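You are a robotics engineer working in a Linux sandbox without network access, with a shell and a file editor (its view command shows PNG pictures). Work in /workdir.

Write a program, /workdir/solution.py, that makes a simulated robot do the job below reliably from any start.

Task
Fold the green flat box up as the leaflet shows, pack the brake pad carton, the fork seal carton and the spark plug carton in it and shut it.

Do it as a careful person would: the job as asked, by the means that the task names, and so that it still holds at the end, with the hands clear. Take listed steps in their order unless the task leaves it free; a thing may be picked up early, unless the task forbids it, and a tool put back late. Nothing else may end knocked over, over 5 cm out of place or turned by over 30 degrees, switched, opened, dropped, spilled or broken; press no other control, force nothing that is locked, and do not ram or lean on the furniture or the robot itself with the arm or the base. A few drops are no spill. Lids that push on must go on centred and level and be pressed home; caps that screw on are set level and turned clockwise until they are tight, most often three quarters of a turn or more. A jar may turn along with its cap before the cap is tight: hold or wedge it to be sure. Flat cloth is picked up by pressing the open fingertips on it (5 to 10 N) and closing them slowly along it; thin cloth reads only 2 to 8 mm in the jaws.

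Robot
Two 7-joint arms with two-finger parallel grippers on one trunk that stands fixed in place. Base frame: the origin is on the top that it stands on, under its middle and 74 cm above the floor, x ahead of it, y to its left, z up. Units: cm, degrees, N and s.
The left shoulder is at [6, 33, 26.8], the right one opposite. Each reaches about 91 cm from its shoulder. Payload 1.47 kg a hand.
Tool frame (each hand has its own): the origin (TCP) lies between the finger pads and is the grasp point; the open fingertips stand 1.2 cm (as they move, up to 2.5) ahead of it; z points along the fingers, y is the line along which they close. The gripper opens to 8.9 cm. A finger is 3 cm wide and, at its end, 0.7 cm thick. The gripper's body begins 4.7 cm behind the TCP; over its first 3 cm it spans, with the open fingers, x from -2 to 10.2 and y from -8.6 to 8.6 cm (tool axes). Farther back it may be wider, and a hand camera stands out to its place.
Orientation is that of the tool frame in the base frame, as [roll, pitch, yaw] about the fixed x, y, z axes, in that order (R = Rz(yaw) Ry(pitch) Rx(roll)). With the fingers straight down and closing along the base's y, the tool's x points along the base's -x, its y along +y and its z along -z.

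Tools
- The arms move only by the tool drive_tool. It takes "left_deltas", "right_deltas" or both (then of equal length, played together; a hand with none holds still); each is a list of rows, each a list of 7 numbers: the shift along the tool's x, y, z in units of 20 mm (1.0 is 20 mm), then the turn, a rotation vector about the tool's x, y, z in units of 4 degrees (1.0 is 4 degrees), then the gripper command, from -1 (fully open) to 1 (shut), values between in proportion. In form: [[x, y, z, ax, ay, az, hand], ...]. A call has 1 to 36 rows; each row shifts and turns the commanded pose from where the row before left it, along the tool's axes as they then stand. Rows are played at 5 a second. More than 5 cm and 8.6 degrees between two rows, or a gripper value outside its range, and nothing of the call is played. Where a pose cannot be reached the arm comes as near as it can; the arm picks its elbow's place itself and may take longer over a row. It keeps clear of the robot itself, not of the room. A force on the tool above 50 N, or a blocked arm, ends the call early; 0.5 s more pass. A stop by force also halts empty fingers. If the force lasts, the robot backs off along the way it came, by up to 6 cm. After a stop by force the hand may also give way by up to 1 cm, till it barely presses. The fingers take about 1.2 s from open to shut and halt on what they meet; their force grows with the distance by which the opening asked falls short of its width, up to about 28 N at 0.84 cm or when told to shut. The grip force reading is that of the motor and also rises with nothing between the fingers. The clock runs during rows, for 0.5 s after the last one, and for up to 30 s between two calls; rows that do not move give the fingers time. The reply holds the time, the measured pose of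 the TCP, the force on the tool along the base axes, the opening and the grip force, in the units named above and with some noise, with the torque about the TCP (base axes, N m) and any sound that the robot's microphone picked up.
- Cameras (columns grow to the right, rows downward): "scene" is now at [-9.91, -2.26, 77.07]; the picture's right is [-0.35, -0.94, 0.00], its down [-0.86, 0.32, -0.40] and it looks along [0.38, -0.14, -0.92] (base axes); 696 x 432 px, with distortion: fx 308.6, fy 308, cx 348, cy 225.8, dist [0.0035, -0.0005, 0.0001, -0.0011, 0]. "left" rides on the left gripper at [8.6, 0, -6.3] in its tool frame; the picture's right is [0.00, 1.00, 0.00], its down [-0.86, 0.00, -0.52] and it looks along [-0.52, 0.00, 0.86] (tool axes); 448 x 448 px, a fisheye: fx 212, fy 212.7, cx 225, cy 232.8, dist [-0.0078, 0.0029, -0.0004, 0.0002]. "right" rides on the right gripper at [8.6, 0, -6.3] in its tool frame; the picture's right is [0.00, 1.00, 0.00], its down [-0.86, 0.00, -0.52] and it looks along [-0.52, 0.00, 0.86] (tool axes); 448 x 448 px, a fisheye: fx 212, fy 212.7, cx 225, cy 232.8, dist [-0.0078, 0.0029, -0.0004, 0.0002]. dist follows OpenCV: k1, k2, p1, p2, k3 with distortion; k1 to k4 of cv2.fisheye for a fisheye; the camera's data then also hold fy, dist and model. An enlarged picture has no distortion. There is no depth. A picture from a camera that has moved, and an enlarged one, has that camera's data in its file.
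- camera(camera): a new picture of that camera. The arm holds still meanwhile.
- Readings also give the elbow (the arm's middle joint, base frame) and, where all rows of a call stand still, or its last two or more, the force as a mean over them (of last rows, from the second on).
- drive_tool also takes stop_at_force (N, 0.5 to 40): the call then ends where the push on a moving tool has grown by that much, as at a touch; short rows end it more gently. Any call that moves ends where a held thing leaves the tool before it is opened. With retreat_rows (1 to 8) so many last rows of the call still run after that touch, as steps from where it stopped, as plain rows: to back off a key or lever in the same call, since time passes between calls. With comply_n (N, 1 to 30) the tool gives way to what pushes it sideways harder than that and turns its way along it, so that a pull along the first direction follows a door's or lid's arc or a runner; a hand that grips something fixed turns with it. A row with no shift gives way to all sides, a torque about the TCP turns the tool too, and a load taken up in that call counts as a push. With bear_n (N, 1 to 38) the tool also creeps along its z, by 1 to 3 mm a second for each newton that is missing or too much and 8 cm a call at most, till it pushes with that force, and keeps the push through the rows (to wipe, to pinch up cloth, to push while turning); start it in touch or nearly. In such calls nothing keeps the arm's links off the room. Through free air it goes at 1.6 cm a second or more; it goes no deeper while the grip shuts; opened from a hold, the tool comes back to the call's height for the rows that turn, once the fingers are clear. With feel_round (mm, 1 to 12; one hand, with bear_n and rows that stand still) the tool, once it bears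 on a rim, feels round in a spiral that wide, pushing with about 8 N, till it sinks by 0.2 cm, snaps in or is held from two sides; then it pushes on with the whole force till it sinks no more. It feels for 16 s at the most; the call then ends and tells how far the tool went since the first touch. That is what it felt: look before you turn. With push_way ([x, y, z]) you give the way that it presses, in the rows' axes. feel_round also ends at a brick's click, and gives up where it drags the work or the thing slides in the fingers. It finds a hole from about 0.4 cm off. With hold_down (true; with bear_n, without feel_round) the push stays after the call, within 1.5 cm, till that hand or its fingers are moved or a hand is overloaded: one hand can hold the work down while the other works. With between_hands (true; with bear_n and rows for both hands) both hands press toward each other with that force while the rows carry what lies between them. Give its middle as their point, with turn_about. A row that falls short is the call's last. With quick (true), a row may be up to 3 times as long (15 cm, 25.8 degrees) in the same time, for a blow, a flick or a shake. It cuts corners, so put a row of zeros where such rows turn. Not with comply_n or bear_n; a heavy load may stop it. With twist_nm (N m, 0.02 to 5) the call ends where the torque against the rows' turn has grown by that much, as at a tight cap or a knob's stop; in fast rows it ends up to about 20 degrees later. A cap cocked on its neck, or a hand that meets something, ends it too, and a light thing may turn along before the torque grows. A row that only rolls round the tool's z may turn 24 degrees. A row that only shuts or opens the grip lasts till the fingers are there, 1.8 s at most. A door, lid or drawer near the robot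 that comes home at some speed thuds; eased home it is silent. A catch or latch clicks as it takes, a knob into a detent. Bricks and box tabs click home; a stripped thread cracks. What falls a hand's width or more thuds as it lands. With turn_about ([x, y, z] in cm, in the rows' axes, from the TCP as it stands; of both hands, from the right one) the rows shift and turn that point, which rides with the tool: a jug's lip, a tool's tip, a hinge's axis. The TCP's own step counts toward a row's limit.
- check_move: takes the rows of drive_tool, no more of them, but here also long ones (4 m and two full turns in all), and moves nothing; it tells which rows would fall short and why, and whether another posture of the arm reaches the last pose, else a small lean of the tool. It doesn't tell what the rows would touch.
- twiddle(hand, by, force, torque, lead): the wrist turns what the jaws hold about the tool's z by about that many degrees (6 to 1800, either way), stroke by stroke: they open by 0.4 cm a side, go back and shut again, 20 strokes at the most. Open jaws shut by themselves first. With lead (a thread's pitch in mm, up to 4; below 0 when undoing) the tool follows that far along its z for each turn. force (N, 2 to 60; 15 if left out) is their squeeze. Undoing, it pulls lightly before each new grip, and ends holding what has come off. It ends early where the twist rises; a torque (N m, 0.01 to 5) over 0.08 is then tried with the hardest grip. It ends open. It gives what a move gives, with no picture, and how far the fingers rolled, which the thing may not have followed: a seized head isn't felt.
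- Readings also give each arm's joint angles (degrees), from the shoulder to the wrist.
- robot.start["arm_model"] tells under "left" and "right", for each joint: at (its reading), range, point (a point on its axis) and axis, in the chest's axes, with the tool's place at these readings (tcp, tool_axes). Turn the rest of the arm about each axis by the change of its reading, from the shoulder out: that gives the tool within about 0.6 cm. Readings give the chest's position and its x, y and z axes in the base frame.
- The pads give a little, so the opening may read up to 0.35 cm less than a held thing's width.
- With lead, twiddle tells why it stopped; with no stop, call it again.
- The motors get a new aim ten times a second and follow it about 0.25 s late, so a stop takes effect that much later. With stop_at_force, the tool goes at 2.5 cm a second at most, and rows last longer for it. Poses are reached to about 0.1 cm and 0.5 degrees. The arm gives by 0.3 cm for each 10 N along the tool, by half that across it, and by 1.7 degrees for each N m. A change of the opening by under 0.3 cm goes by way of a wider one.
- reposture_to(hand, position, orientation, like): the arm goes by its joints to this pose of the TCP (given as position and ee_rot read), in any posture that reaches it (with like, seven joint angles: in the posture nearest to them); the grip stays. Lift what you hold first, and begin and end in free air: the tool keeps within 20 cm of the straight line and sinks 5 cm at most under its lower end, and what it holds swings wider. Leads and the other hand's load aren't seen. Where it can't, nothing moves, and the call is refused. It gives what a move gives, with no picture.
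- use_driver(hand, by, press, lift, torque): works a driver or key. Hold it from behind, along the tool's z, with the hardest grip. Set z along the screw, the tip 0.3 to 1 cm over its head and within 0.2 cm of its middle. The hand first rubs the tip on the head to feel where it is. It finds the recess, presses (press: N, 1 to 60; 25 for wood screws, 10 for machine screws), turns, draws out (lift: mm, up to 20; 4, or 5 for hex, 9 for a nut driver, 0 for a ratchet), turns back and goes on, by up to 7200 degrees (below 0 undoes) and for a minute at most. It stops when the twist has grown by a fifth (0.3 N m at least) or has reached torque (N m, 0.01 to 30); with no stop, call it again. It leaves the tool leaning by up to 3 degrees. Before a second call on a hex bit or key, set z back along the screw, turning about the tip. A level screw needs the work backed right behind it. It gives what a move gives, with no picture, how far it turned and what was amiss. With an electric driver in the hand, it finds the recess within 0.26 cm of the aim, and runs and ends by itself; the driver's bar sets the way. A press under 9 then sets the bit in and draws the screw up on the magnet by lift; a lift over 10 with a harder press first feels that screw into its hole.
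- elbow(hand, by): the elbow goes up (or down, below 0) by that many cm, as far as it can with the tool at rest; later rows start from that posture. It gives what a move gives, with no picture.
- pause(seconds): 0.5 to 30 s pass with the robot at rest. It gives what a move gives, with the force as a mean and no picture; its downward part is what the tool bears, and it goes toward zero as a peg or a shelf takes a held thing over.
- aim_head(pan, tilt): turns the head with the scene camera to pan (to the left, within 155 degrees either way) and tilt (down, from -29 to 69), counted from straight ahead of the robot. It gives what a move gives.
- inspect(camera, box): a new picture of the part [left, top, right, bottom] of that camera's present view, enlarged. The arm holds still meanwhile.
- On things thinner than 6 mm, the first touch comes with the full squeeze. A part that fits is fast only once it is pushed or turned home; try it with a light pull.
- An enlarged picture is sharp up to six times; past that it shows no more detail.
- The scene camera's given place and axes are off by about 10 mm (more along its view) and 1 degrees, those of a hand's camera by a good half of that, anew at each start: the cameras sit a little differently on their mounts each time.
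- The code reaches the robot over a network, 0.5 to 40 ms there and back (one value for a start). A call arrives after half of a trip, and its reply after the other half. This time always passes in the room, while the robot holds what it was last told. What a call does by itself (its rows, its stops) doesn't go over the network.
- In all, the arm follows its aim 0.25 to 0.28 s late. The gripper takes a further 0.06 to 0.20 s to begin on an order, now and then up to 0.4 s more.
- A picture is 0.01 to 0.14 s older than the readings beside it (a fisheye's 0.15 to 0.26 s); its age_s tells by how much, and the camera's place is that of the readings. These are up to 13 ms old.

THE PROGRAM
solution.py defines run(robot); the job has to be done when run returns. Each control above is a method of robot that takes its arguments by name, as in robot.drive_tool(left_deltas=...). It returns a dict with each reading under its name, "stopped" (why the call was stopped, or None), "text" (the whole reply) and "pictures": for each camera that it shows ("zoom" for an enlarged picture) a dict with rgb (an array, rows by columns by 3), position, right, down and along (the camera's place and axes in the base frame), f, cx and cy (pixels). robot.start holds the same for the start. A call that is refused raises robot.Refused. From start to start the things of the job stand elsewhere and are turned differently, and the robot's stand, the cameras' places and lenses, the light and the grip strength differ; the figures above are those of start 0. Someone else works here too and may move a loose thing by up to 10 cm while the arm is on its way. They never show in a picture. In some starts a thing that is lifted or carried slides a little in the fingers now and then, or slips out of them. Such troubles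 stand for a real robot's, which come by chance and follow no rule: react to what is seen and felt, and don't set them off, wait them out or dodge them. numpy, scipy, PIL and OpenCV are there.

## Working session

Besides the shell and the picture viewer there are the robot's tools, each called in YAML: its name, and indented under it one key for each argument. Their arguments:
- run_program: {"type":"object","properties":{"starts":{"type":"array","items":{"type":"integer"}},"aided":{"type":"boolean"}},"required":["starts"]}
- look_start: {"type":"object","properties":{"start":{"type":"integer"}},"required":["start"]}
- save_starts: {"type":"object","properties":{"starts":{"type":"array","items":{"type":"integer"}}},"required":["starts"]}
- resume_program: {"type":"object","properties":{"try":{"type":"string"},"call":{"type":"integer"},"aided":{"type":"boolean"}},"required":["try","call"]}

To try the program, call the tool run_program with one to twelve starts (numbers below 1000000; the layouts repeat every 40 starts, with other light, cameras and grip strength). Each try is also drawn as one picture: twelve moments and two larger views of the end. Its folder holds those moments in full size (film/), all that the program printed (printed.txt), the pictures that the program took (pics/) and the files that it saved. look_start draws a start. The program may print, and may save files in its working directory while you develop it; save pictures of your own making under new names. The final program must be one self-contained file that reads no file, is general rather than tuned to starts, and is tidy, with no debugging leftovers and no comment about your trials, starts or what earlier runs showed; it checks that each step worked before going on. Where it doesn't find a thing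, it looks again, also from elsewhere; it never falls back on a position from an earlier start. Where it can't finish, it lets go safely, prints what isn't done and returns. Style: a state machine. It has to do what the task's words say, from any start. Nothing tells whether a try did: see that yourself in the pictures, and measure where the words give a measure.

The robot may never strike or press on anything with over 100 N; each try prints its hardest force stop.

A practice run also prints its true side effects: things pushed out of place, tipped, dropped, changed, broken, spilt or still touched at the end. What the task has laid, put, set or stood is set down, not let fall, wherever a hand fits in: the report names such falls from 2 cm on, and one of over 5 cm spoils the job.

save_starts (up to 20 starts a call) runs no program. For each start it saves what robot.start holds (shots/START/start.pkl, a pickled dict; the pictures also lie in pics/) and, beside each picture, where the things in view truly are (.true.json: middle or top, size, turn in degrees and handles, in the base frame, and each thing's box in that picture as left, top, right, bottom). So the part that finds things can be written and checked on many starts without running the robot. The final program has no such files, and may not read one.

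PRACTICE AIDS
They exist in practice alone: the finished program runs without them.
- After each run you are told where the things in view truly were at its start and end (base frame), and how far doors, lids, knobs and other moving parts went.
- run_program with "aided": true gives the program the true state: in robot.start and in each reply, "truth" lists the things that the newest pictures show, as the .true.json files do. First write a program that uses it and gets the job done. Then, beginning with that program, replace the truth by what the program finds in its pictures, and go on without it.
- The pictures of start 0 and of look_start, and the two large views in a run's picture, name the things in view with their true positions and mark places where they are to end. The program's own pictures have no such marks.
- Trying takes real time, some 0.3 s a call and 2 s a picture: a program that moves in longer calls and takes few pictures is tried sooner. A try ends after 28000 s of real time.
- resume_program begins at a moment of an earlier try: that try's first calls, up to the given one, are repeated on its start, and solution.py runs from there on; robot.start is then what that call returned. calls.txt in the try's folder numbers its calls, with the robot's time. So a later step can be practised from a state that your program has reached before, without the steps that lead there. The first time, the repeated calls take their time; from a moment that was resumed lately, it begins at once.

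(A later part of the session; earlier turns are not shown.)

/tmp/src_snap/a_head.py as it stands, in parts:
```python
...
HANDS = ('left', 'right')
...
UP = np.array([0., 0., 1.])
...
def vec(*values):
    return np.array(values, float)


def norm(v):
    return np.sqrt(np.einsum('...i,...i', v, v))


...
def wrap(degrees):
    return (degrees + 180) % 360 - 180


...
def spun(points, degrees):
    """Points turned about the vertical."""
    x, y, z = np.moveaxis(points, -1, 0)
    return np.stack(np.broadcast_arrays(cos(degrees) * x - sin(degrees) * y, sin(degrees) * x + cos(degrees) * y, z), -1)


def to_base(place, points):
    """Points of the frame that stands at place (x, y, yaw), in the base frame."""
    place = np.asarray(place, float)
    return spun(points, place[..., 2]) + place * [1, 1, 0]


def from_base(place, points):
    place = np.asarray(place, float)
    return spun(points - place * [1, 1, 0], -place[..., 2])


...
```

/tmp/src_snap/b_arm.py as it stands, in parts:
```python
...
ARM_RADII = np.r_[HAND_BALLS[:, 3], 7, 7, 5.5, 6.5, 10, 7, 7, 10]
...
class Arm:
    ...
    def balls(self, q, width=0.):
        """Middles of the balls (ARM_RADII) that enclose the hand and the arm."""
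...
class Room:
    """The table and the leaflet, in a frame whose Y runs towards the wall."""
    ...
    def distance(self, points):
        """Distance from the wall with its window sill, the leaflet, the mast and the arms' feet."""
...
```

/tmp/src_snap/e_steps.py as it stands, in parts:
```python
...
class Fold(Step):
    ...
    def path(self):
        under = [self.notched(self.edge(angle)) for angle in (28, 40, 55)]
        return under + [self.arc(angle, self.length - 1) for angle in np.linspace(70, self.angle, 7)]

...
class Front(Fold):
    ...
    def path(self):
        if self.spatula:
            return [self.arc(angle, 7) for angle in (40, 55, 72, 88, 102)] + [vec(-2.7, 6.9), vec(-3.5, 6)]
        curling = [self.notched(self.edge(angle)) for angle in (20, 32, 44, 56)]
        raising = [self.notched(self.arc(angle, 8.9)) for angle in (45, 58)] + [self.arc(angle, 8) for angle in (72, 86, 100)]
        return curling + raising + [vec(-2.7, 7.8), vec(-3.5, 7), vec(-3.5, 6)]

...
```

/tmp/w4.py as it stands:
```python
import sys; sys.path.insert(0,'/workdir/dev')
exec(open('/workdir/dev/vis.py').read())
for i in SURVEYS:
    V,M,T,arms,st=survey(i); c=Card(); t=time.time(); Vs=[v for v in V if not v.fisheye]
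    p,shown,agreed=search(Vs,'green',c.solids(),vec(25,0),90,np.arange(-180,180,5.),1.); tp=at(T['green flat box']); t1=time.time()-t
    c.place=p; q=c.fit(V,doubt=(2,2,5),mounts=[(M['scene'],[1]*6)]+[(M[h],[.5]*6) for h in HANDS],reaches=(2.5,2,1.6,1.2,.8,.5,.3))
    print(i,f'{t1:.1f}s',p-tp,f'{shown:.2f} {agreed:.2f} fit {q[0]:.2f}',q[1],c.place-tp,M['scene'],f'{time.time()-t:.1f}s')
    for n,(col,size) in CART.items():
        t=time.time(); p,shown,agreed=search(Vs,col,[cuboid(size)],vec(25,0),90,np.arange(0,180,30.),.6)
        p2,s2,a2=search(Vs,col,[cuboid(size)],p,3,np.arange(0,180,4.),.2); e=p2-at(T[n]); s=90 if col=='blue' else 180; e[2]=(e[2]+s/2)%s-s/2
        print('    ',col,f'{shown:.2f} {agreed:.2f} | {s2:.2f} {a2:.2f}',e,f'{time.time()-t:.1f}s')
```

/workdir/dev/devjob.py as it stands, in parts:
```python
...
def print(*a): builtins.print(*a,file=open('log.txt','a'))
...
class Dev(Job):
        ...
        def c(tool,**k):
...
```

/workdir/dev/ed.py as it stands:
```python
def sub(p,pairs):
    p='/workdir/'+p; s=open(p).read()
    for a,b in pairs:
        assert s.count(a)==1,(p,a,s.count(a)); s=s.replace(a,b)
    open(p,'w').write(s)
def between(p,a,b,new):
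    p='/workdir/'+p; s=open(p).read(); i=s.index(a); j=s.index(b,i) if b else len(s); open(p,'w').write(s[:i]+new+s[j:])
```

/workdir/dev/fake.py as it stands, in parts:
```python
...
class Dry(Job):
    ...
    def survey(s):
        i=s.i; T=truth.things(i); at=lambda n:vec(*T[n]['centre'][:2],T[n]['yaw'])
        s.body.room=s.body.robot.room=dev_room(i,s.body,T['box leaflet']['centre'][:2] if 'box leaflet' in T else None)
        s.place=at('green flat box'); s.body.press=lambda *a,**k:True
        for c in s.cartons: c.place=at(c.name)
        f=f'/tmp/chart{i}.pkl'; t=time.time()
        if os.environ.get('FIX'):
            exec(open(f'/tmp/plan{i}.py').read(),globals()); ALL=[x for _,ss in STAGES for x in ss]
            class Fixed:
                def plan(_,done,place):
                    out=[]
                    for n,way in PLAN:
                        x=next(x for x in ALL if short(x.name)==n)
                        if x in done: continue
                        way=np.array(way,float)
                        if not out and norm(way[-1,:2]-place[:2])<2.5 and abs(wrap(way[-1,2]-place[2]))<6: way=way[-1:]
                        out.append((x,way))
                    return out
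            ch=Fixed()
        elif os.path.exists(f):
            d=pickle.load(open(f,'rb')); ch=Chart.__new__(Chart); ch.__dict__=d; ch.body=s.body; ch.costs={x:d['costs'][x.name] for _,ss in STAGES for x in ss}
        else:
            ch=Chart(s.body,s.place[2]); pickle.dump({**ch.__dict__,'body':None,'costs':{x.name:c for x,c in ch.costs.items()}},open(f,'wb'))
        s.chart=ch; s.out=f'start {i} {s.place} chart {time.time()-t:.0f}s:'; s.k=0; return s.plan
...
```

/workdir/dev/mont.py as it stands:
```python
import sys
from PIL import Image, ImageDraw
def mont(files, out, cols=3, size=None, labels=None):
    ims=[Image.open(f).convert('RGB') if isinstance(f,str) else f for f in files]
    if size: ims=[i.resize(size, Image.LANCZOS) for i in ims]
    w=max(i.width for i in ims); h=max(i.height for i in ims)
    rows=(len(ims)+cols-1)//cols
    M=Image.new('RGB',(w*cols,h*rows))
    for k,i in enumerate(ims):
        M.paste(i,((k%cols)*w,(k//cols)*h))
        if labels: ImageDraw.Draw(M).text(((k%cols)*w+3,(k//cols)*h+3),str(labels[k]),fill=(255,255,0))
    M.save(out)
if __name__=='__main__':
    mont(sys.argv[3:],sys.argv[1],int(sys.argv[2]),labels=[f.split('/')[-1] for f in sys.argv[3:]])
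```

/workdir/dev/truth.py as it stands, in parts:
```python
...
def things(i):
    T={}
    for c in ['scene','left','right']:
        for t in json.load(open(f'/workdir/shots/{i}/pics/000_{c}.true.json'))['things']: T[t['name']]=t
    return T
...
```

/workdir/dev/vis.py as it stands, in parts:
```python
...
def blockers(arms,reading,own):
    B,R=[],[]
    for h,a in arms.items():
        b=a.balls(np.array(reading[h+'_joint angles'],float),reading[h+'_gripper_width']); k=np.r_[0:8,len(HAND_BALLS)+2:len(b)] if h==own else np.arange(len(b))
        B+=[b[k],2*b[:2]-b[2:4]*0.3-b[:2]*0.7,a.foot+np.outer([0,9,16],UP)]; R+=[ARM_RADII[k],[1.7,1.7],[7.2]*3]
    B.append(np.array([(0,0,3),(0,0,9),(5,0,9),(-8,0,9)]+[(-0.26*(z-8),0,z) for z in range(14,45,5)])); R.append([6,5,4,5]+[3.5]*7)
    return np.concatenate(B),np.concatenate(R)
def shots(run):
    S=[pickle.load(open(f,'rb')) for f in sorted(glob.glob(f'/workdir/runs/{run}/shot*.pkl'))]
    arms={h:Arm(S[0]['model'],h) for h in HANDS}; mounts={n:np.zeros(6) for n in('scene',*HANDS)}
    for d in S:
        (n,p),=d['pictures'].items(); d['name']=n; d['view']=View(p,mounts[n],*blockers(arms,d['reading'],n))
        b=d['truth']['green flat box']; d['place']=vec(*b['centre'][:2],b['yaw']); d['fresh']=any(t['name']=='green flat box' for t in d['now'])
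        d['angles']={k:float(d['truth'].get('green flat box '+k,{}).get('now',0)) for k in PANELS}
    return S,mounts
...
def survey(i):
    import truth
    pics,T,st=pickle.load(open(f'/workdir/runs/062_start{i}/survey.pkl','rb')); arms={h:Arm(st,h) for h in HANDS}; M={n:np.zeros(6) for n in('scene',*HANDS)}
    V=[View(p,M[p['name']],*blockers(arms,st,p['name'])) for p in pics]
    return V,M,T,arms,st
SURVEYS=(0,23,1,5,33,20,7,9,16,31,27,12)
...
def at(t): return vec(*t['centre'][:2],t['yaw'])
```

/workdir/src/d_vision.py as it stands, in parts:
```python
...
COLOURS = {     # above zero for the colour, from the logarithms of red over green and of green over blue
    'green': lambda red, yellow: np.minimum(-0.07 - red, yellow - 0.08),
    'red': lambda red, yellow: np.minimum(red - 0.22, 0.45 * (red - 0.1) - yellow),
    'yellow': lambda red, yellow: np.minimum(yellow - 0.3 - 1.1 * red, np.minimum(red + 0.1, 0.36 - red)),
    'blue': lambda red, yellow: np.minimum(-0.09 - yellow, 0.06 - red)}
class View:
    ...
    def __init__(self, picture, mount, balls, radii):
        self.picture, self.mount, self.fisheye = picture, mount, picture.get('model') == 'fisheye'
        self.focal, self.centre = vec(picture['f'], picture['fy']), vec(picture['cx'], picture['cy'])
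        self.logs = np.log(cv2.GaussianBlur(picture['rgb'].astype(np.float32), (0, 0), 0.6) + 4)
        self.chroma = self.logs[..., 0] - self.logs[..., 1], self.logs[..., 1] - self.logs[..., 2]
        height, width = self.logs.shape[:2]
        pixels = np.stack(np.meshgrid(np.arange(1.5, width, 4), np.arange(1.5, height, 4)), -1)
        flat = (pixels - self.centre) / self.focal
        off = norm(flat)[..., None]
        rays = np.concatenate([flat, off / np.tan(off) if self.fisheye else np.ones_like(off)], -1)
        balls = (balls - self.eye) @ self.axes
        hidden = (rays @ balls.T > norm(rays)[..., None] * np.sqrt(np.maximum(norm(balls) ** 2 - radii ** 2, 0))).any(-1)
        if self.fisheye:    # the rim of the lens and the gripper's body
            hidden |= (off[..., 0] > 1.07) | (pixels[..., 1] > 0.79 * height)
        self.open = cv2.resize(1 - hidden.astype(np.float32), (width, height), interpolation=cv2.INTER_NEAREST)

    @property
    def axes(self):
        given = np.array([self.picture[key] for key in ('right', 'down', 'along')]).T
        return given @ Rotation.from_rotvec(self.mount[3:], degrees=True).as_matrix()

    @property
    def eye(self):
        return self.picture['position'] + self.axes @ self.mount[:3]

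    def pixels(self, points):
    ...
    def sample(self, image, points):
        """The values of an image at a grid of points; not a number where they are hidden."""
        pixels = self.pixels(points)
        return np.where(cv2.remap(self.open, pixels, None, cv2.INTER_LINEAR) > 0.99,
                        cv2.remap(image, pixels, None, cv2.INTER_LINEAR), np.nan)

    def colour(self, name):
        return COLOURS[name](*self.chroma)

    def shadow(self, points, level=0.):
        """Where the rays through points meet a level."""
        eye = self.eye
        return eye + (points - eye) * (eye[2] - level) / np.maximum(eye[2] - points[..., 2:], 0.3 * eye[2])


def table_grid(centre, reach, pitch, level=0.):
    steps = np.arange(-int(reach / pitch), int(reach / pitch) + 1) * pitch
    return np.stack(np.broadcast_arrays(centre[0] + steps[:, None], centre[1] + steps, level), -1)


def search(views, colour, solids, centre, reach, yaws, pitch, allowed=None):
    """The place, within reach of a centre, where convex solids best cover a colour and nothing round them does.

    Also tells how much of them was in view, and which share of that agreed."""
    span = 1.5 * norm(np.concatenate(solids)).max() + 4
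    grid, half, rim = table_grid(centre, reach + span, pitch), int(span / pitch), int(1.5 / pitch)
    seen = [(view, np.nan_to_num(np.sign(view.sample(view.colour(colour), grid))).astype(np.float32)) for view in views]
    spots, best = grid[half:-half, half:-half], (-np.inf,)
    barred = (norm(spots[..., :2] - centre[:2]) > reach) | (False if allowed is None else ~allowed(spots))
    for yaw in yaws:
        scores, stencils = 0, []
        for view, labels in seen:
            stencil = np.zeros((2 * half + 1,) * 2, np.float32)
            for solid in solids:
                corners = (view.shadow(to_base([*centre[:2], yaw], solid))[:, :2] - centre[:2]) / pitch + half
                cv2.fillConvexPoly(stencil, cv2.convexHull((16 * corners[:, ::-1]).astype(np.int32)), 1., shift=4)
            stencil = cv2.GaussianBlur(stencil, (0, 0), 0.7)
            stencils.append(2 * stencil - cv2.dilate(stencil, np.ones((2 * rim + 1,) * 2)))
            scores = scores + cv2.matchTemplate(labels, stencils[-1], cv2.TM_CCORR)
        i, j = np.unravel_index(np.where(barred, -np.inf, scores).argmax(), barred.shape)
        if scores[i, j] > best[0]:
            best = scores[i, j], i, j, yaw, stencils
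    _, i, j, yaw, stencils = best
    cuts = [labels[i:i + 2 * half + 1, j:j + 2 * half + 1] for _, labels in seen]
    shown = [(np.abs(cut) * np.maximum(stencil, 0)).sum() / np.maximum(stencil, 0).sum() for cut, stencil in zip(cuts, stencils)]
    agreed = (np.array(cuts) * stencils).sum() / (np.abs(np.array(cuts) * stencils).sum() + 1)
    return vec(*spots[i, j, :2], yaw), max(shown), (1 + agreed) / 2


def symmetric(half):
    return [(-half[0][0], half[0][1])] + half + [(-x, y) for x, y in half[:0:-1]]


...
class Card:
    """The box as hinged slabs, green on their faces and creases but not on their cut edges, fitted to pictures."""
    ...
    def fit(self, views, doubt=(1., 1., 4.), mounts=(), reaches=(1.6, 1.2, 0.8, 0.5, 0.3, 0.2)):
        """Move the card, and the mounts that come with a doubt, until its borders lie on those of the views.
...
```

View /workdir/view/a.png

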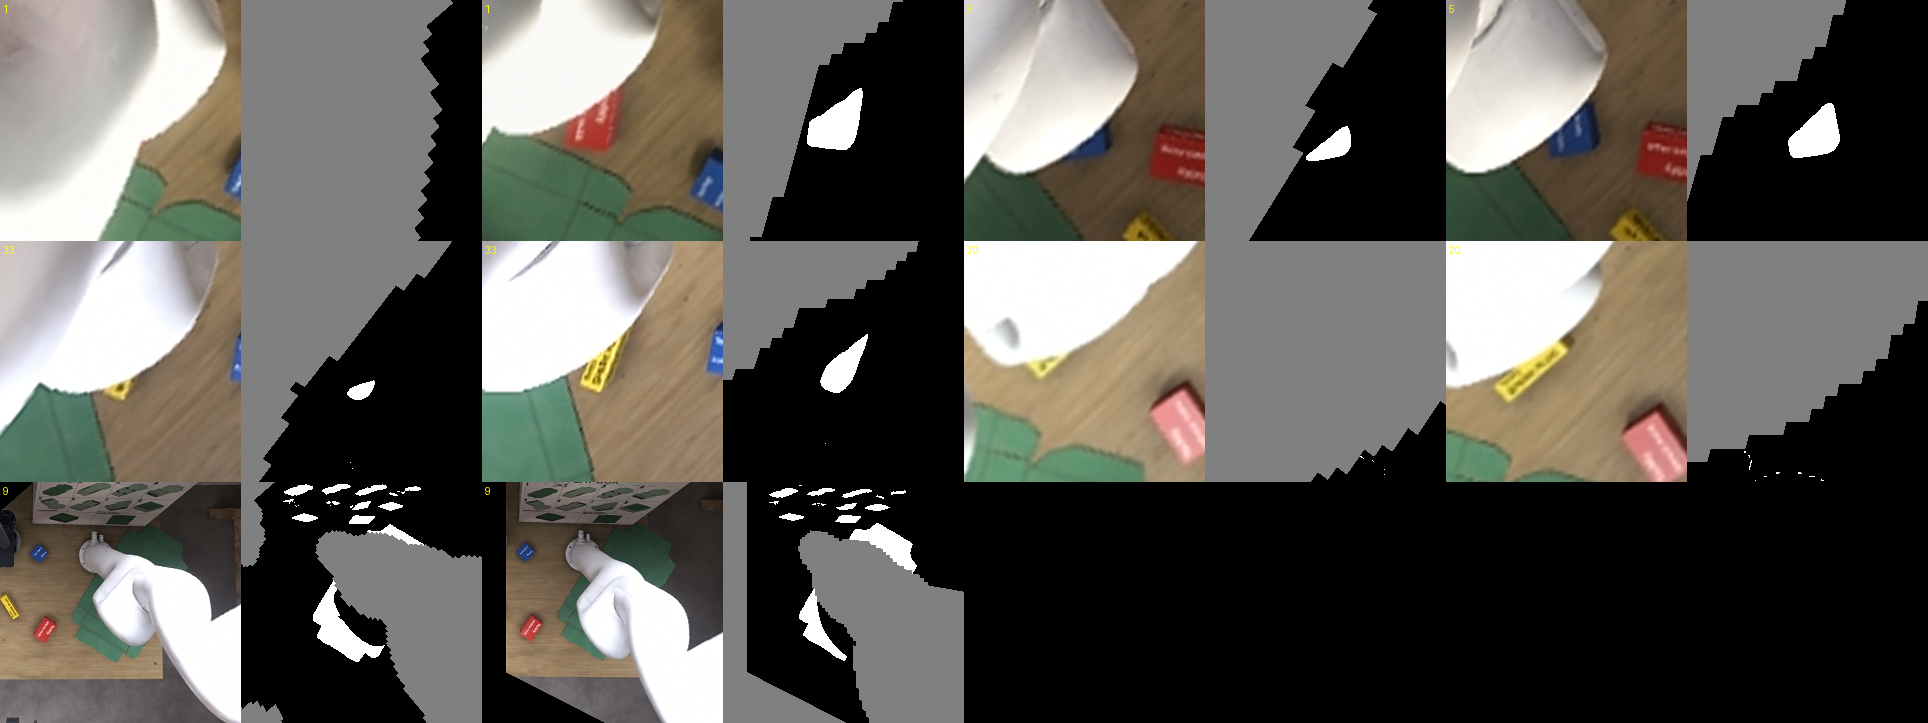

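```bash
cd /workdir; python - <<'EOF'
import sys; sys.path.insert(0,'dev')
from ed import *
f='src/d_vision.py'
between(f,"        hidden = (rays @","    @property\n    def axes",'''        near = (rays @ balls.T > norm(rays)[..., None] * np.sqrt(np.maximum(norm(balls) ** 2 - radii ** 2, 0))).any(-1)
        framed = self.fisheye & ((off[..., 0] > 1.07) | (pixels[..., 1] > 0.79 * height))    # lens rim and gripper body
        near, framed = (cv2.resize(np.uint8(part), (width, height)) for part in (near, framed))
        robot = cv2.morphologyEx(near & (self.colour('grey') > 0), cv2.MORPH_OPEN, np.ones((3, 3)))
        self.open = 1 - np.float32(framed | cv2.dilate(robot, np.ones((5, 5))))

''')
sub(f,[("    'green': lambda","    'grey': lambda red, yellow: 0.15 - np.hypot(red - 0.04, yellow - 0.02),\n    'green': lambda")])
between(f,"def search(","def symmetric",'''def top_views(views, colour, grid):
    """For each view, where on a level grid it shows a colour (above 0) or another (below); they add up to 1 at most."""
    labels = np.array([np.nan_to_num(np.sign(view.sample(view.colour(colour), grid)))
                       * (view.eye[2] > 0.4 * norm(grid - view.eye)) for view in views])
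    return np.float32(labels / np.maximum(np.abs(labels).sum(0), 1))


def search(views, colour, solids, centre, reach, yaws, pitch):
    """The place, within reach of a centre, where convex solids best cover a colour and nothing round them does.

    Also tells how much of them was in view, and which share of what was in view agreed."""
    span, level = 1.5 * norm(np.concatenate(solids)).max() + 3, np.concatenate(solids)[:, 2].mean()
    grid, half, rim = table_grid(centre, reach + span, pitch, level), int(span / pitch), int(1.2 / pitch)
    maps, spots, best = top_views(views, colour, grid), grid[half:-half, half:-half], (-np.inf,)
    for yaw in yaws:
        stencils = np.zeros((len(views), 2 * half + 1, 2 * half + 1), np.float32)
        for view, stencil in zip(views, stencils):
            for solid in solids:
                corners = (view.shadow(to_base([*centre[:2], yaw], solid), level)[:, :2] - centre[:2]) / pitch + half
                cv2.fillConvexPoly(stencil, cv2.convexHull(np.int32(16 * corners[:, ::-1])), 1., shift=4)
            stencil[:] = cv2.GaussianBlur(2 * stencil - cv2.dilate(stencil, np.ones((2 * rim + 1,) * 2)), (0, 0), 0.7)
        scores = sum(cv2.matchTemplate(labels, stencil, cv2.TM_CCORR) for labels, stencil in zip(maps, stencils))
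        i, j = np.unravel_index(np.where(norm(spots[..., :2] - centre[:2]) <= reach, scores, -np.inf).argmax(), scores.shape)
        if scores[i, j] > best[0]:
            best = scores[i, j], vec(*spots[i, j, :2], yaw), maps[:, i:i + 2 * half + 1, j:j + 2 * half + 1], stencils
    score, place, cuts, stencils = best
    inside = np.maximum(stencils, 0)
    return place, (np.abs(cuts) * inside).sum() / inside.mean(0).sum(), (1 + score / (np.abs(cuts * stencils).sum() + 1)) / 2


''')
t=open('dev/vis.py').read()
t=t.replace("B+=[b[k],2*b[:2]-b[2:4]*0.3-b[:2]*0.7,a.foot+np.outer([0,9,16],UP)]; R+=[ARM_RADII[k],[1.7,1.7],[7.2]*3]","B+=[b[k],a.foot+np.outer([0,12],UP)]; R+=[ARM_RADII[k]*1.5,[9]*2]")
t=t.replace("R.append([6,5,4,5]+[3.5]*7)","R.append([8,7,6,7]+[5]*7)")
open('dev/vis.py','w').write(t)
EOF
sed -i 's/Vs=\[v for v in V if not v.fisheye\]/Vs=V/' /tmp/w4.py
cat > /tmp/w6.py <<'EOF'
import sys; sys.path.insert(0,'/workdir/dev')
exec(open('/workdir/dev/vis.py').read())
ims=[];L=[]
COLOURS['wood']=lambda r,y:np.minimum(y-0.13,y-1.1*r)
for i in SURVEYS[::2]+(12,9,1):
    V,M,T,arms,st=survey(i); g=table_grid(vec(5,0),120,.75)
    cols=np.array([[v.sample(np.float32(v.picture['rgb'][...,k]),g) for k in range(3)] for v in V if not v.fisheye])
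    with np.errstate(all='ignore'): im=np.nan_to_num(np.nanmean(cols,0)).transpose(1,2,0)
    ims.append(Image.fromarray(im.astype('u1'))); L.append(i)
    lab=top_views(V,'wood',g).sum(0); ims.append(Image.fromarray((128+127*lab).astype('u1')).convert('RGB')); L.append('')
mont(ims,'view/a.png',6,labels=L)
EOF
export OMP_NUM_THREADS=1 OPENBLAS_NUM_THREADS=1; python /tmp/w6.py 2>&1 | grep -v -i warn; python /tmp/w4.py
```

```text
  with np.errstate(all='ignore'): im=np.nan_to_num(np.nanmean(cols,0)).transpose(1,2,0)
0 2.0s [ 1.3  0.  -2. ] 0.97 0.96 fit 0.97 [0.2  0.23 0.28] [-0.01  0.05  0.41] [ 0.07  0.46  3.26 -0.27 -0.19 -0.25] 3.8s
     red 0.93 0.94 | 0.93 0.95 [0.1 0.  5. ] 0.5s
     blue 0.94 0.94 | 0.93 0.96 [-0.   0.1  3. ] 0.5s
     yellow 1.00 0.96 | 0.92 0.93 [ 0.1  0.  -2. ] 0.5s
23 2.3s [ 0.6 -0.6 -1. ] 0.99 0.96 fit 0.97 [0.23 0.23 0.27] [-0.05 -0.16  0.23] [-0.19  0.4  -0.07 -0.16 -0.02 -0.7 ] 4.2s
     red 0.93 0.93 | 0.92 0.95 [ 0.1 -0.2 -1. ] 0.6s
     blue 0.91 0.93 | 0.91 0.98 [ 0.1 -0.3 -2. ] 0.6s
     yellow 0.90 0.93 | 0.84 0.97 [ 0.2 -0.2  0. ] 0.6s
1 1.8s [-0.5  0.3  4. ] 1.00 0.91 fit 0.98 [0.35 0.35 0.34] [-0.04  0.18 -0.3 ] [ 0.36  0.47 -0.33  1.55 -0.69  0.41] 2.9s
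     red 1.18 0.81 | 0.89 0.93 [ 0.   0.5 -7. ] 0.5s
     blue 1.02 0.94 | 1.00 0.97 [ 0.1  0.1 -2. ] 0.4s
     yellow 1.01 0.89 | 0.99 0.94 [0.  0.1 0. ] 0.6s
5 1.9s [0.1 0.3 2. ] 1.00 0.96 fit 0.98 [0.36 0.34 0.34] [-0.07 -0.19  0.57] [ 0.16  0.15 -1.18 -0.16  0.44  0.11] 3.7s
     red 1.00 0.89 | 0.99 0.95 [-0.1 -0.1 -3. ] 0.6s
     blue 1.10 0.88 | 0.96 0.97 [-0.2 -0.2  4. ] 0.5s
     yellow 0.99 0.85 | 0.98 0.94 [-0.1 -0.2  1. ] 0.7s
33 2.2s [-1.3  0.9  0. ] 1.00 0.93 fit 0.94 [0.39 0.4  0.39] [-0.3   0.24  0.49] [ 0.09 -0.43 -0.09  0.63  0.34 -0.51] 3.9s
     red 1.01 0.93 | 1.01 0.95 [ 0.1 -0.1 -4. ] 0.6s
     blue 1.02 0.91 | 1.00 0.96 [ 0.1 -0.1 -4. ] 0.6s
     yellow 1.05 0.74 | 1.15 0.86 [ 0.3 -0.1 -3. ] 0.6s
20 2.0s [ 0.  -1.7  3. ] 1.00 0.93 fit 0.98 [0.35 0.34 0.35] [-0.49  0.12  0.39] [-0.47 -0.13 -1.17  0.51 -1.68  1.22] 3.7s
     red 0.99 0.81 | 0.99 0.82 [-0.3  0.   7. ] 0.6s
     blue 1.01 0.91 | 0.98 0.91 [-0.6  0.2  4. ] 0.5s
     yellow 1.03 0.72 | 1.10 0.82 [-0.3 -0.1  1. ] 0.6s
7 2.1s [2.3 0.5 1. ] 0.93 0.93 fit 0.99 [0.26 0.25 0.29] [ 0.54 -0.27 -0.63] [ 0.05  0.24  1.2  -0.68  0.02 -0.38] 3.6s
     red 1.00 0.93 | 1.00 0.95 [ 0.6 -0.3 -3. ] 0.6s
     blue 0.95 0.92 | 0.92 0.96 [ 0.2 -0.3  5. ] 0.6s
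     yellow 0.99 0.93 | 1.00 0.93 [ 0.5 -0.4  1. ] 0.6s
9 2.2s [ 0.5 -0.3 -3. ] 0.98 0.95 fit 0.96 [0.25 0.24 0.32] [-0.05 -0.19 -0.3 ] [-0.62 -0.03 -0.68 -0.97 -0.33  0.65] 3.3s
     red 1.00 0.95 | 1.00 0.97 [ 0.  0. -1.] 0.6s
     blue 0.96 0.93 | 0.90 0.99 [ 0.  -0.1  2. ] 0.6s
     yellow 0.89 0.98 | 0.90 0.97 [ 0.  -0.1  0. ] 0.7s
16 1.9s [ 2.2 -0.5 -2. ] 0.94 0.94 fit 0.97 [0.15 0.24 0.27] [ 0.21 -0.19 -0.19] [-0.92 -0.    0.67 -1.2   0.51 -0.69] 4.0s
     red 1.00 0.93 | 0.99 0.95 [ 0.1 -0.1 -5. ] 0.6s
     blue 0.96 0.89 | 0.94 0.89 [ 0.  -0.2  2. ] 0.4s
     yellow 0.86 0.93 | 0.86 0.91 [ 0.  0. -2.] 0.5s
31 1.9s [-0.4  1.1  3. ] 0.99 0.93 fit 0.99 [0.12 0.21 0.25] [ 0.17 -0.01  0.26] [ 0.58  0.1   1.81 -0.76  0.9  -0.19] 4.0s
     red 0.93 0.95 | 0.93 0.95 [ 0.  0. -3.] 0.6s
     blue 0.98 0.91 | 0.86 0.98 [0.2 0.  2. ] 0.6s
     yellow 0.97 0.92 | 0.97 0.95 [ 0.1 -0.1 -3. ] 0.7s
27 2.3s [ 0.3  0.9 -1. ] 0.92 0.91 fit 0.98 [0.11 0.19 0.25] [-0.08 -0.06 -0.02] [ 0.58  0.82  0.11 -0.84  0.3  -0.65] 4.0s
     red 0.93 0.91 | 0.84 0.98 [0. 0. 2.] 0.6s
     blue 0.93 0.90 | 0.91 0.97 [ 0.  0. -4.] 0.5s
     yellow 0.87 0.97 | 0.86 0.96 [-0.1 -0.1 -1. ] 0.6s
12 1.9s [-0.2 -0.3 -1. ] 1.00 0.93 fit 0.97 [0.33 0.36 0.34] [-0.43 -0.42 -0.17] [ 0.28  0.04 -0.67 -0.75  0.68  0.96] 3.7s
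     red 1.01 0.92 | 1.00 0.96 [ 0.  -0.2  0. ] 0.7s
     blue 1.04 0.92 | 0.97 0.98 [-0.1 -0.2  1. ] 0.7s
     yellow 1.01 0.90 | 0.98 0.97 [-0.2 -0.3  0. ] 0.7s
```

View /workdir/view/a.png

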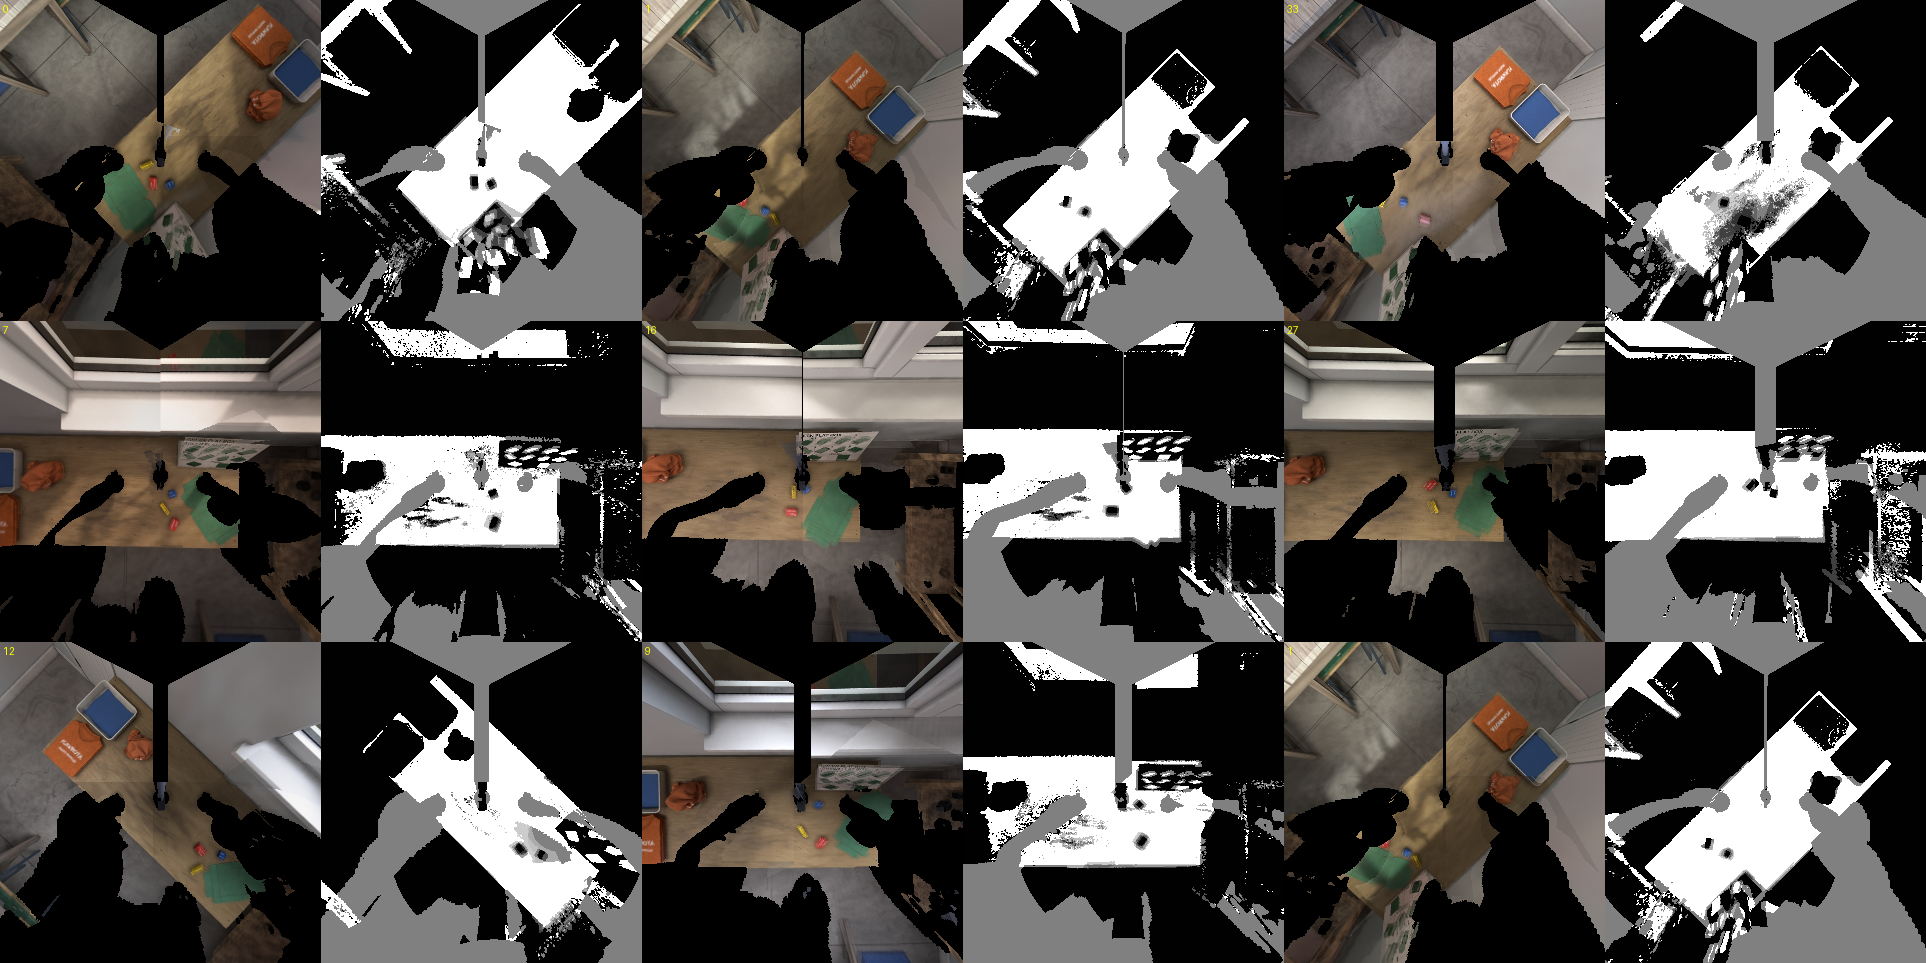

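```bash
cd /workdir; python - <<'EOF'
import sys; sys.path.insert(0,'dev')
from ed import *
f='src/d_vision.py'
between(f,"def top_views(","def search(",'''def votes(views, images, points):
    """For each view, whether its image is above zero at points (1), below (-1) or not to be seen; in shares of all that see them."""
    labels = np.array([np.nan_to_num(np.sign(view.sample(image, points))) * (view.eye[2] > 0.4 * norm(points * [1, 1, 0] - view.eye))
                       for view, image in zip(views, images)])
    return np.float32(labels / np.maximum(np.abs(labels).sum(0), 1))


''')
sub(f,[("    maps, spots, best = top_views(views, colour, grid), grid[half:-half, half:-half], (-np.inf,)","    maps = votes(views, [view.colour(colour) for view in views], grid)\n    spots, best = grid[half:-half, half:-half], (-np.inf,)")])
sub(f,[("def symmetric(",'''def wood(view):
    """Above zero where a view shows the colour that the table has round the robot, or green card."""
    parts, near = (view.logs[..., 1], *view.chroma), table_grid(vec(4, 0), 22, 1.)
    light, red, yellow = (np.nanmedian(view.sample(part, near)) for part in parts)
    return np.maximum(view.colour('green'), np.min([parts[0] - light + 0.8, parts[2] - 0.55 * yellow, 0.25 - np.abs(parts[2] - yellow),
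                                                    parts[2] - yellow + 0.07 - 1.2 * (parts[1] - red)], 0))


def find_table(views):
    """The yaw and the corners of the rectangle round the robot that holds most wood."""
    half, images = 125, [wood(view) for view in views]
    top, best = votes(views, images, table_grid(vec(0, 0), half, 1.)).sum(0) - 0.05, (-np.inf,)
    for yaw in np.arange(0, 180, 0.5):
        turned, spans = cv2.warpAffine(top, cv2.getRotationMatrix2D((half, half), -yaw, 1), top.shape), [(half - 20, half + 20)] * 2
        for axis in (0, 1, 0, 1):
            sums = np.cumsum(np.take(turned, range(*spans[1 - axis]), 1 - axis).sum(1 - axis))
            spans[axis] = sums[:half - 10].argmin() + 1, sums[half + 10:].argmax() + half + 11
        low, high = np.transpose(spans) - half - 0.5
        if np.diff(high - low) < 0:
            best = max(best, (sums[spans[1][1] - 1] - sums[spans[1][0] - 1], yaw, low, high), key=lambda option: option[0])
    return best[1:]


def find_room(views, feet):
    """The table, and the leaflet that stands along its edge by the wall; also tells how well that was seen."""
    (yaw, low, high), best = find_table(views), (-np.inf,)
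    face = np.array([(x, 9.5 * (share - 1), 26.5 * share) for x in np.linspace(-20, 20, 21) for share in np.linspace(0.04, 0.8, 8)])
    around = np.array([(x, y, 0) for x in np.linspace(-24, 24, 33) for y in (-13.5, -12, -10.5, -7, -4, 0) if y < -10 or abs(x) > 22])
    greens, woods = [view.colour('green') for view in views], [wood(view) for view in views]
    for _ in range(2):
        places = np.array([(x, high[1] - y, off) for x in np.arange(low[0] + 15, high[0] - 15) for y in range(10, 18) for off in (-4, 0, 4)])
        places = (spun(places * [1, 1, 0], yaw) + UP * (places[:, 2:] + yaw))[:, None]
        green, tabletop = (votes(views, images, to_base(places, face)).sum(0) for images in (greens, woods))
        drawn = np.minimum(np.maximum(green, 0).mean(1), 0.3)
        scores = (green - tabletop).mean(1) + votes(views, woods, to_base(places, around)).sum(0).mean(1) + 3 * drawn
        if scores.max() > best[0]:
            best = scores.max(), Room(yaw, low, high, places[scores.argmax(), 0], feet), drawn[scores.argmax()]
        yaw, low, high = yaw + 180, -high, -low
    return best[1:]


def symmetric(''')])
EOF
cat > /tmp/w7.py <<'EOF'
import sys; sys.path.insert(0,'/workdir/dev')
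exec(open('/workdir/dev/vis.py').read())
ims=[];L=[]
for i in SURVEYS:
    V,M,T,arms,st=survey(i); c=Card(); c.place=at(T['green flat box']); c.fit(V,doubt=(2,2,5),mounts=[(M['scene'],[1]*6)]+[(M[h],[.5]*6) for h in HANDS],reaches=(2.5,2,1.6,1.2,.8,.5,.3))
    t=time.time(); r,q=find_room(V,[a.foot for a in arms.values()]); e=from_base(r.leaflet,at(T['box leaflet'])*[1,1,0])
    print(i,wrap(r.yaw),r.low,r.high,r.leaflet,f'{q:.2f}',e[:2],wrap(2*(r.leaflet[2]-T['box leaflet']['yaw']))/2,f'{time.time()-t:.1f}s')
    g=table_grid(vec(5,0),120,.6); lab=votes(V,[wood(v) for v in V],g).sum(0); im=np.repeat((128+127*lab).astype('u1')[...,None],3,-1)
    im[np.abs(r.inside(g))<.4]=(255,0,0); im[np.abs(r.distance(g+UP))<.4]=(0,0,255)
    ims.append(Image.fromarray(im)); L.append(i)
mont(ims,'view/a.png',4,labels=L)
EOF
export OMP_NUM_THREADS=1 OPENBLAS_NUM_THREADS=1; python /tmp/w7.py
```

```text
0 135.5 [-61.5 -29.5] [92.5 26.5] [ 15.9  -38.75 139.5 ] 0.30 [ -3.44 -57.72] 4.5 4.2s
23 134.0 [-57.5 -51.5] [94.5 27.5] [ 17.08 -34.24 134.  ] 0.30 [ -1.55 -51.77] -5.0 3.7s
1 135.0 [-102.5  -52.5] [55.5 26.5] [ 43.13 -60.81 131.  ] 0.30 [  4.64 -51.69] -4.0 4.2s
5 134.5 [-92.5 -52.5] [65.5 26.5] [ 39.1  -57.62 134.5 ] 0.30 [ 13.13 -52.72] -0.5 3.7sTraceback (most recent call last):
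  File "/tmp/w7.py", line 6, in <module>
    t=time.time(); r,q=find_room(V,[a.foot for a in arms.values()]); e=from_base(r.leaflet,at(T['box leaflet'])*[1,1,0])
                                                                                              ~^^^^^^^^^^^^^^^
KeyError: 'box leaflet'
```

View /workdir/view/a.png

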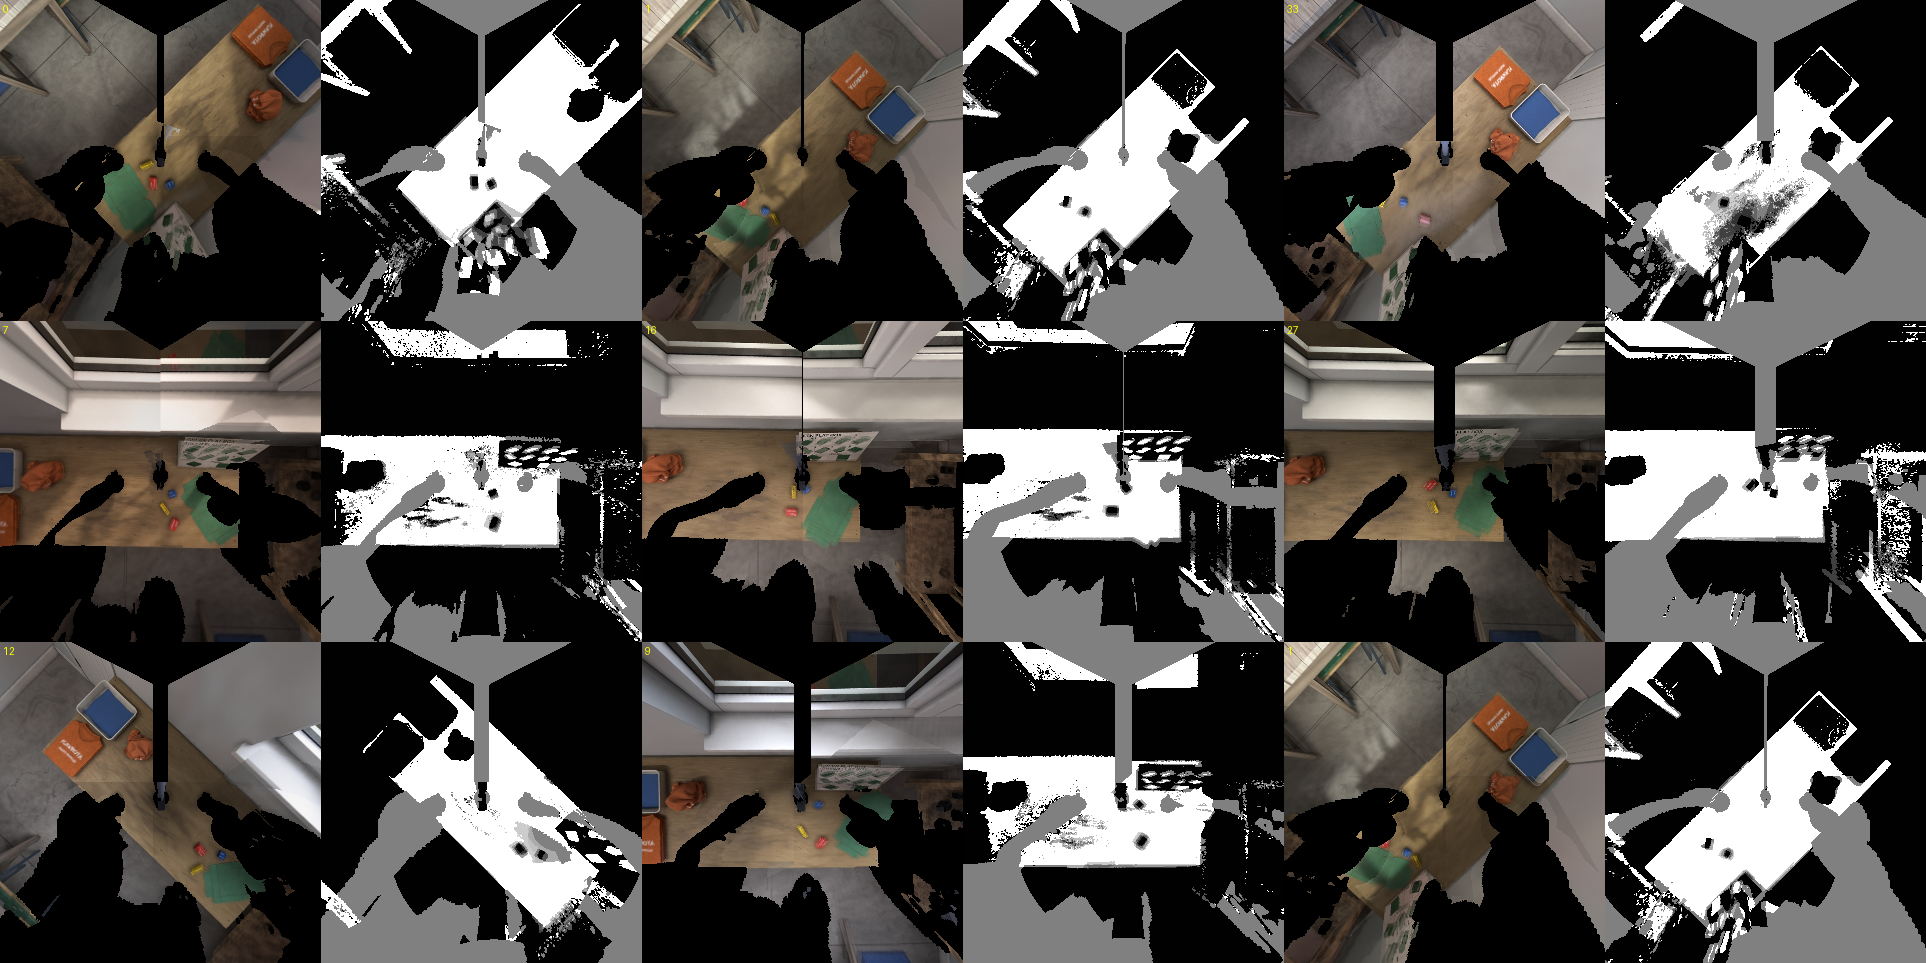

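```bash
cd /workdir; python - <<'EOF'
import sys; sys.path.insert(0,'dev')
from ed import *
f='src/d_vision.py'
between(f,"def wood(view)","def find_table",'''def wood(view):
    """Above zero where a view shows green card or the table, whose colour it learns from what looks like wood."""
    parts = view.logs[..., 1], *view.chroma
    light, red, yellow = np.array([view.sample(part, table_grid(vec(15, 0), 60, 1.)) for part in parts])
    likely = (yellow > np.maximum(0.12, 0.8 * red)) & (yellow < 0.5) & (red > 0.05)
    light, red, yellow = (part - np.median(np.r_[sampled[likely], usual])
                          for part, sampled, usual in zip(parts, (light, red, yellow), (4.7, 0.17, 0.28)))
    return np.maximum(view.colour('green'), np.min([light + 0.7, 0.11 + yellow, 0.25 - yellow, yellow + 0.08 - 1.2 * red], 0))


''')
sub(f,[("""        drawn = np.minimum(np.maximum(green, 0).mean(1), 0.3)
        scores = (green - tabletop).mean(1) + votes(views, woods, to_base(places, around)).sum(0).mean(1) + 3 * drawn
""","""        drawn = np.sqrt(np.maximum(green, 0).mean(1) * np.maximum(-tabletop, 0).mean(1))
        scores = 4 * drawn + (green - tabletop).mean(1) + votes(views, woods, to_base(places, around)).sum(0).mean(1)
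""")])
t=open('/tmp/w7.py').read()
t=t.replace("    t=time.time(); r,q","    import truth; T.setdefault('box leaflet',truth.things(i).get('box leaflet',dict(centre=[0,0],yaw=0)))\n    t=time.time(); r,q")
open('/tmp/w7.py','w').write(t)
EOF
export OMP_NUM_THREADS=1 OPENBLAS_NUM_THREADS=1; python /tmp/w7.py
```

```text
0 -45.5 [-94.5 -27.5] [62.5 51.5] [ 51.6   -1.86 310.5 ] 0.28 [-0.77  6.44] -4.5 3.9s
23 -46.0 [-95.5 -27.5] [62.5 51.5] [ 54.49   1.88 318.  ] 0.37 [ 1.53 -0.34] -1.0 3.8s
1 135.0 [-102.5  -52.5] [55.5 26.5] [ 49.5  -68.59 135.  ] 0.38 [ 11.02 -52.89] 0.0 3.6s
5 -45.5 [-65.5 -26.5] [92.5 52.5] [ 65.67 -10.47 314.5 ] 0.28 [1.87 0.72] -0.5 3.6s
33 134.5 [-102.5  -52.5] [55.5 27.5] [ 48.23 -64.06 138.5 ] 0.32 [ 78.57 -16.02] -41.5 3.6s
20 134.5 [-92.5 -51.5] [65.5 27.5] [ 41.14 -66.83 130.5 ] 0.46 [ 77.53 -12.12] -49.5 3.6s
7 90.0 [-101.5  -52.5] [57.5 28.5] [-15.5  32.5  86. ] 0.31 [-31.34 -17.73] 86.0 3.8s
9 90.0 [-99.5 -51.5] [57.5 28.5] [-11.5  41.5  86. ] 0.35 [-40.6  -14.37] 86.0 3.6s
16 89.0 [-114.5  -47.5] [42.5 32.5] [-21.21  16.87  93.  ] 0.33 [-17.96 -20.3 ] -87.0 3.6s
31 -90.5 [-42.5 -13.5] [114.5  47.5] [ 35.74  27.19 273.5 ] 0.35 [ 24.96 -37.33] -86.5 3.6s
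27 90.0 [-115.5  -46.5] [42.5 33.5] [-20.5  14.5  94. ] 0.33 [-15.89 -19.44] -86.0 3.6s
12 44.5 [-55.5 -36.5] [102.5  42.5] [33.19 75.37 44.5 ] 0.29 [1.01 1.15] -1.5 3.9s
```

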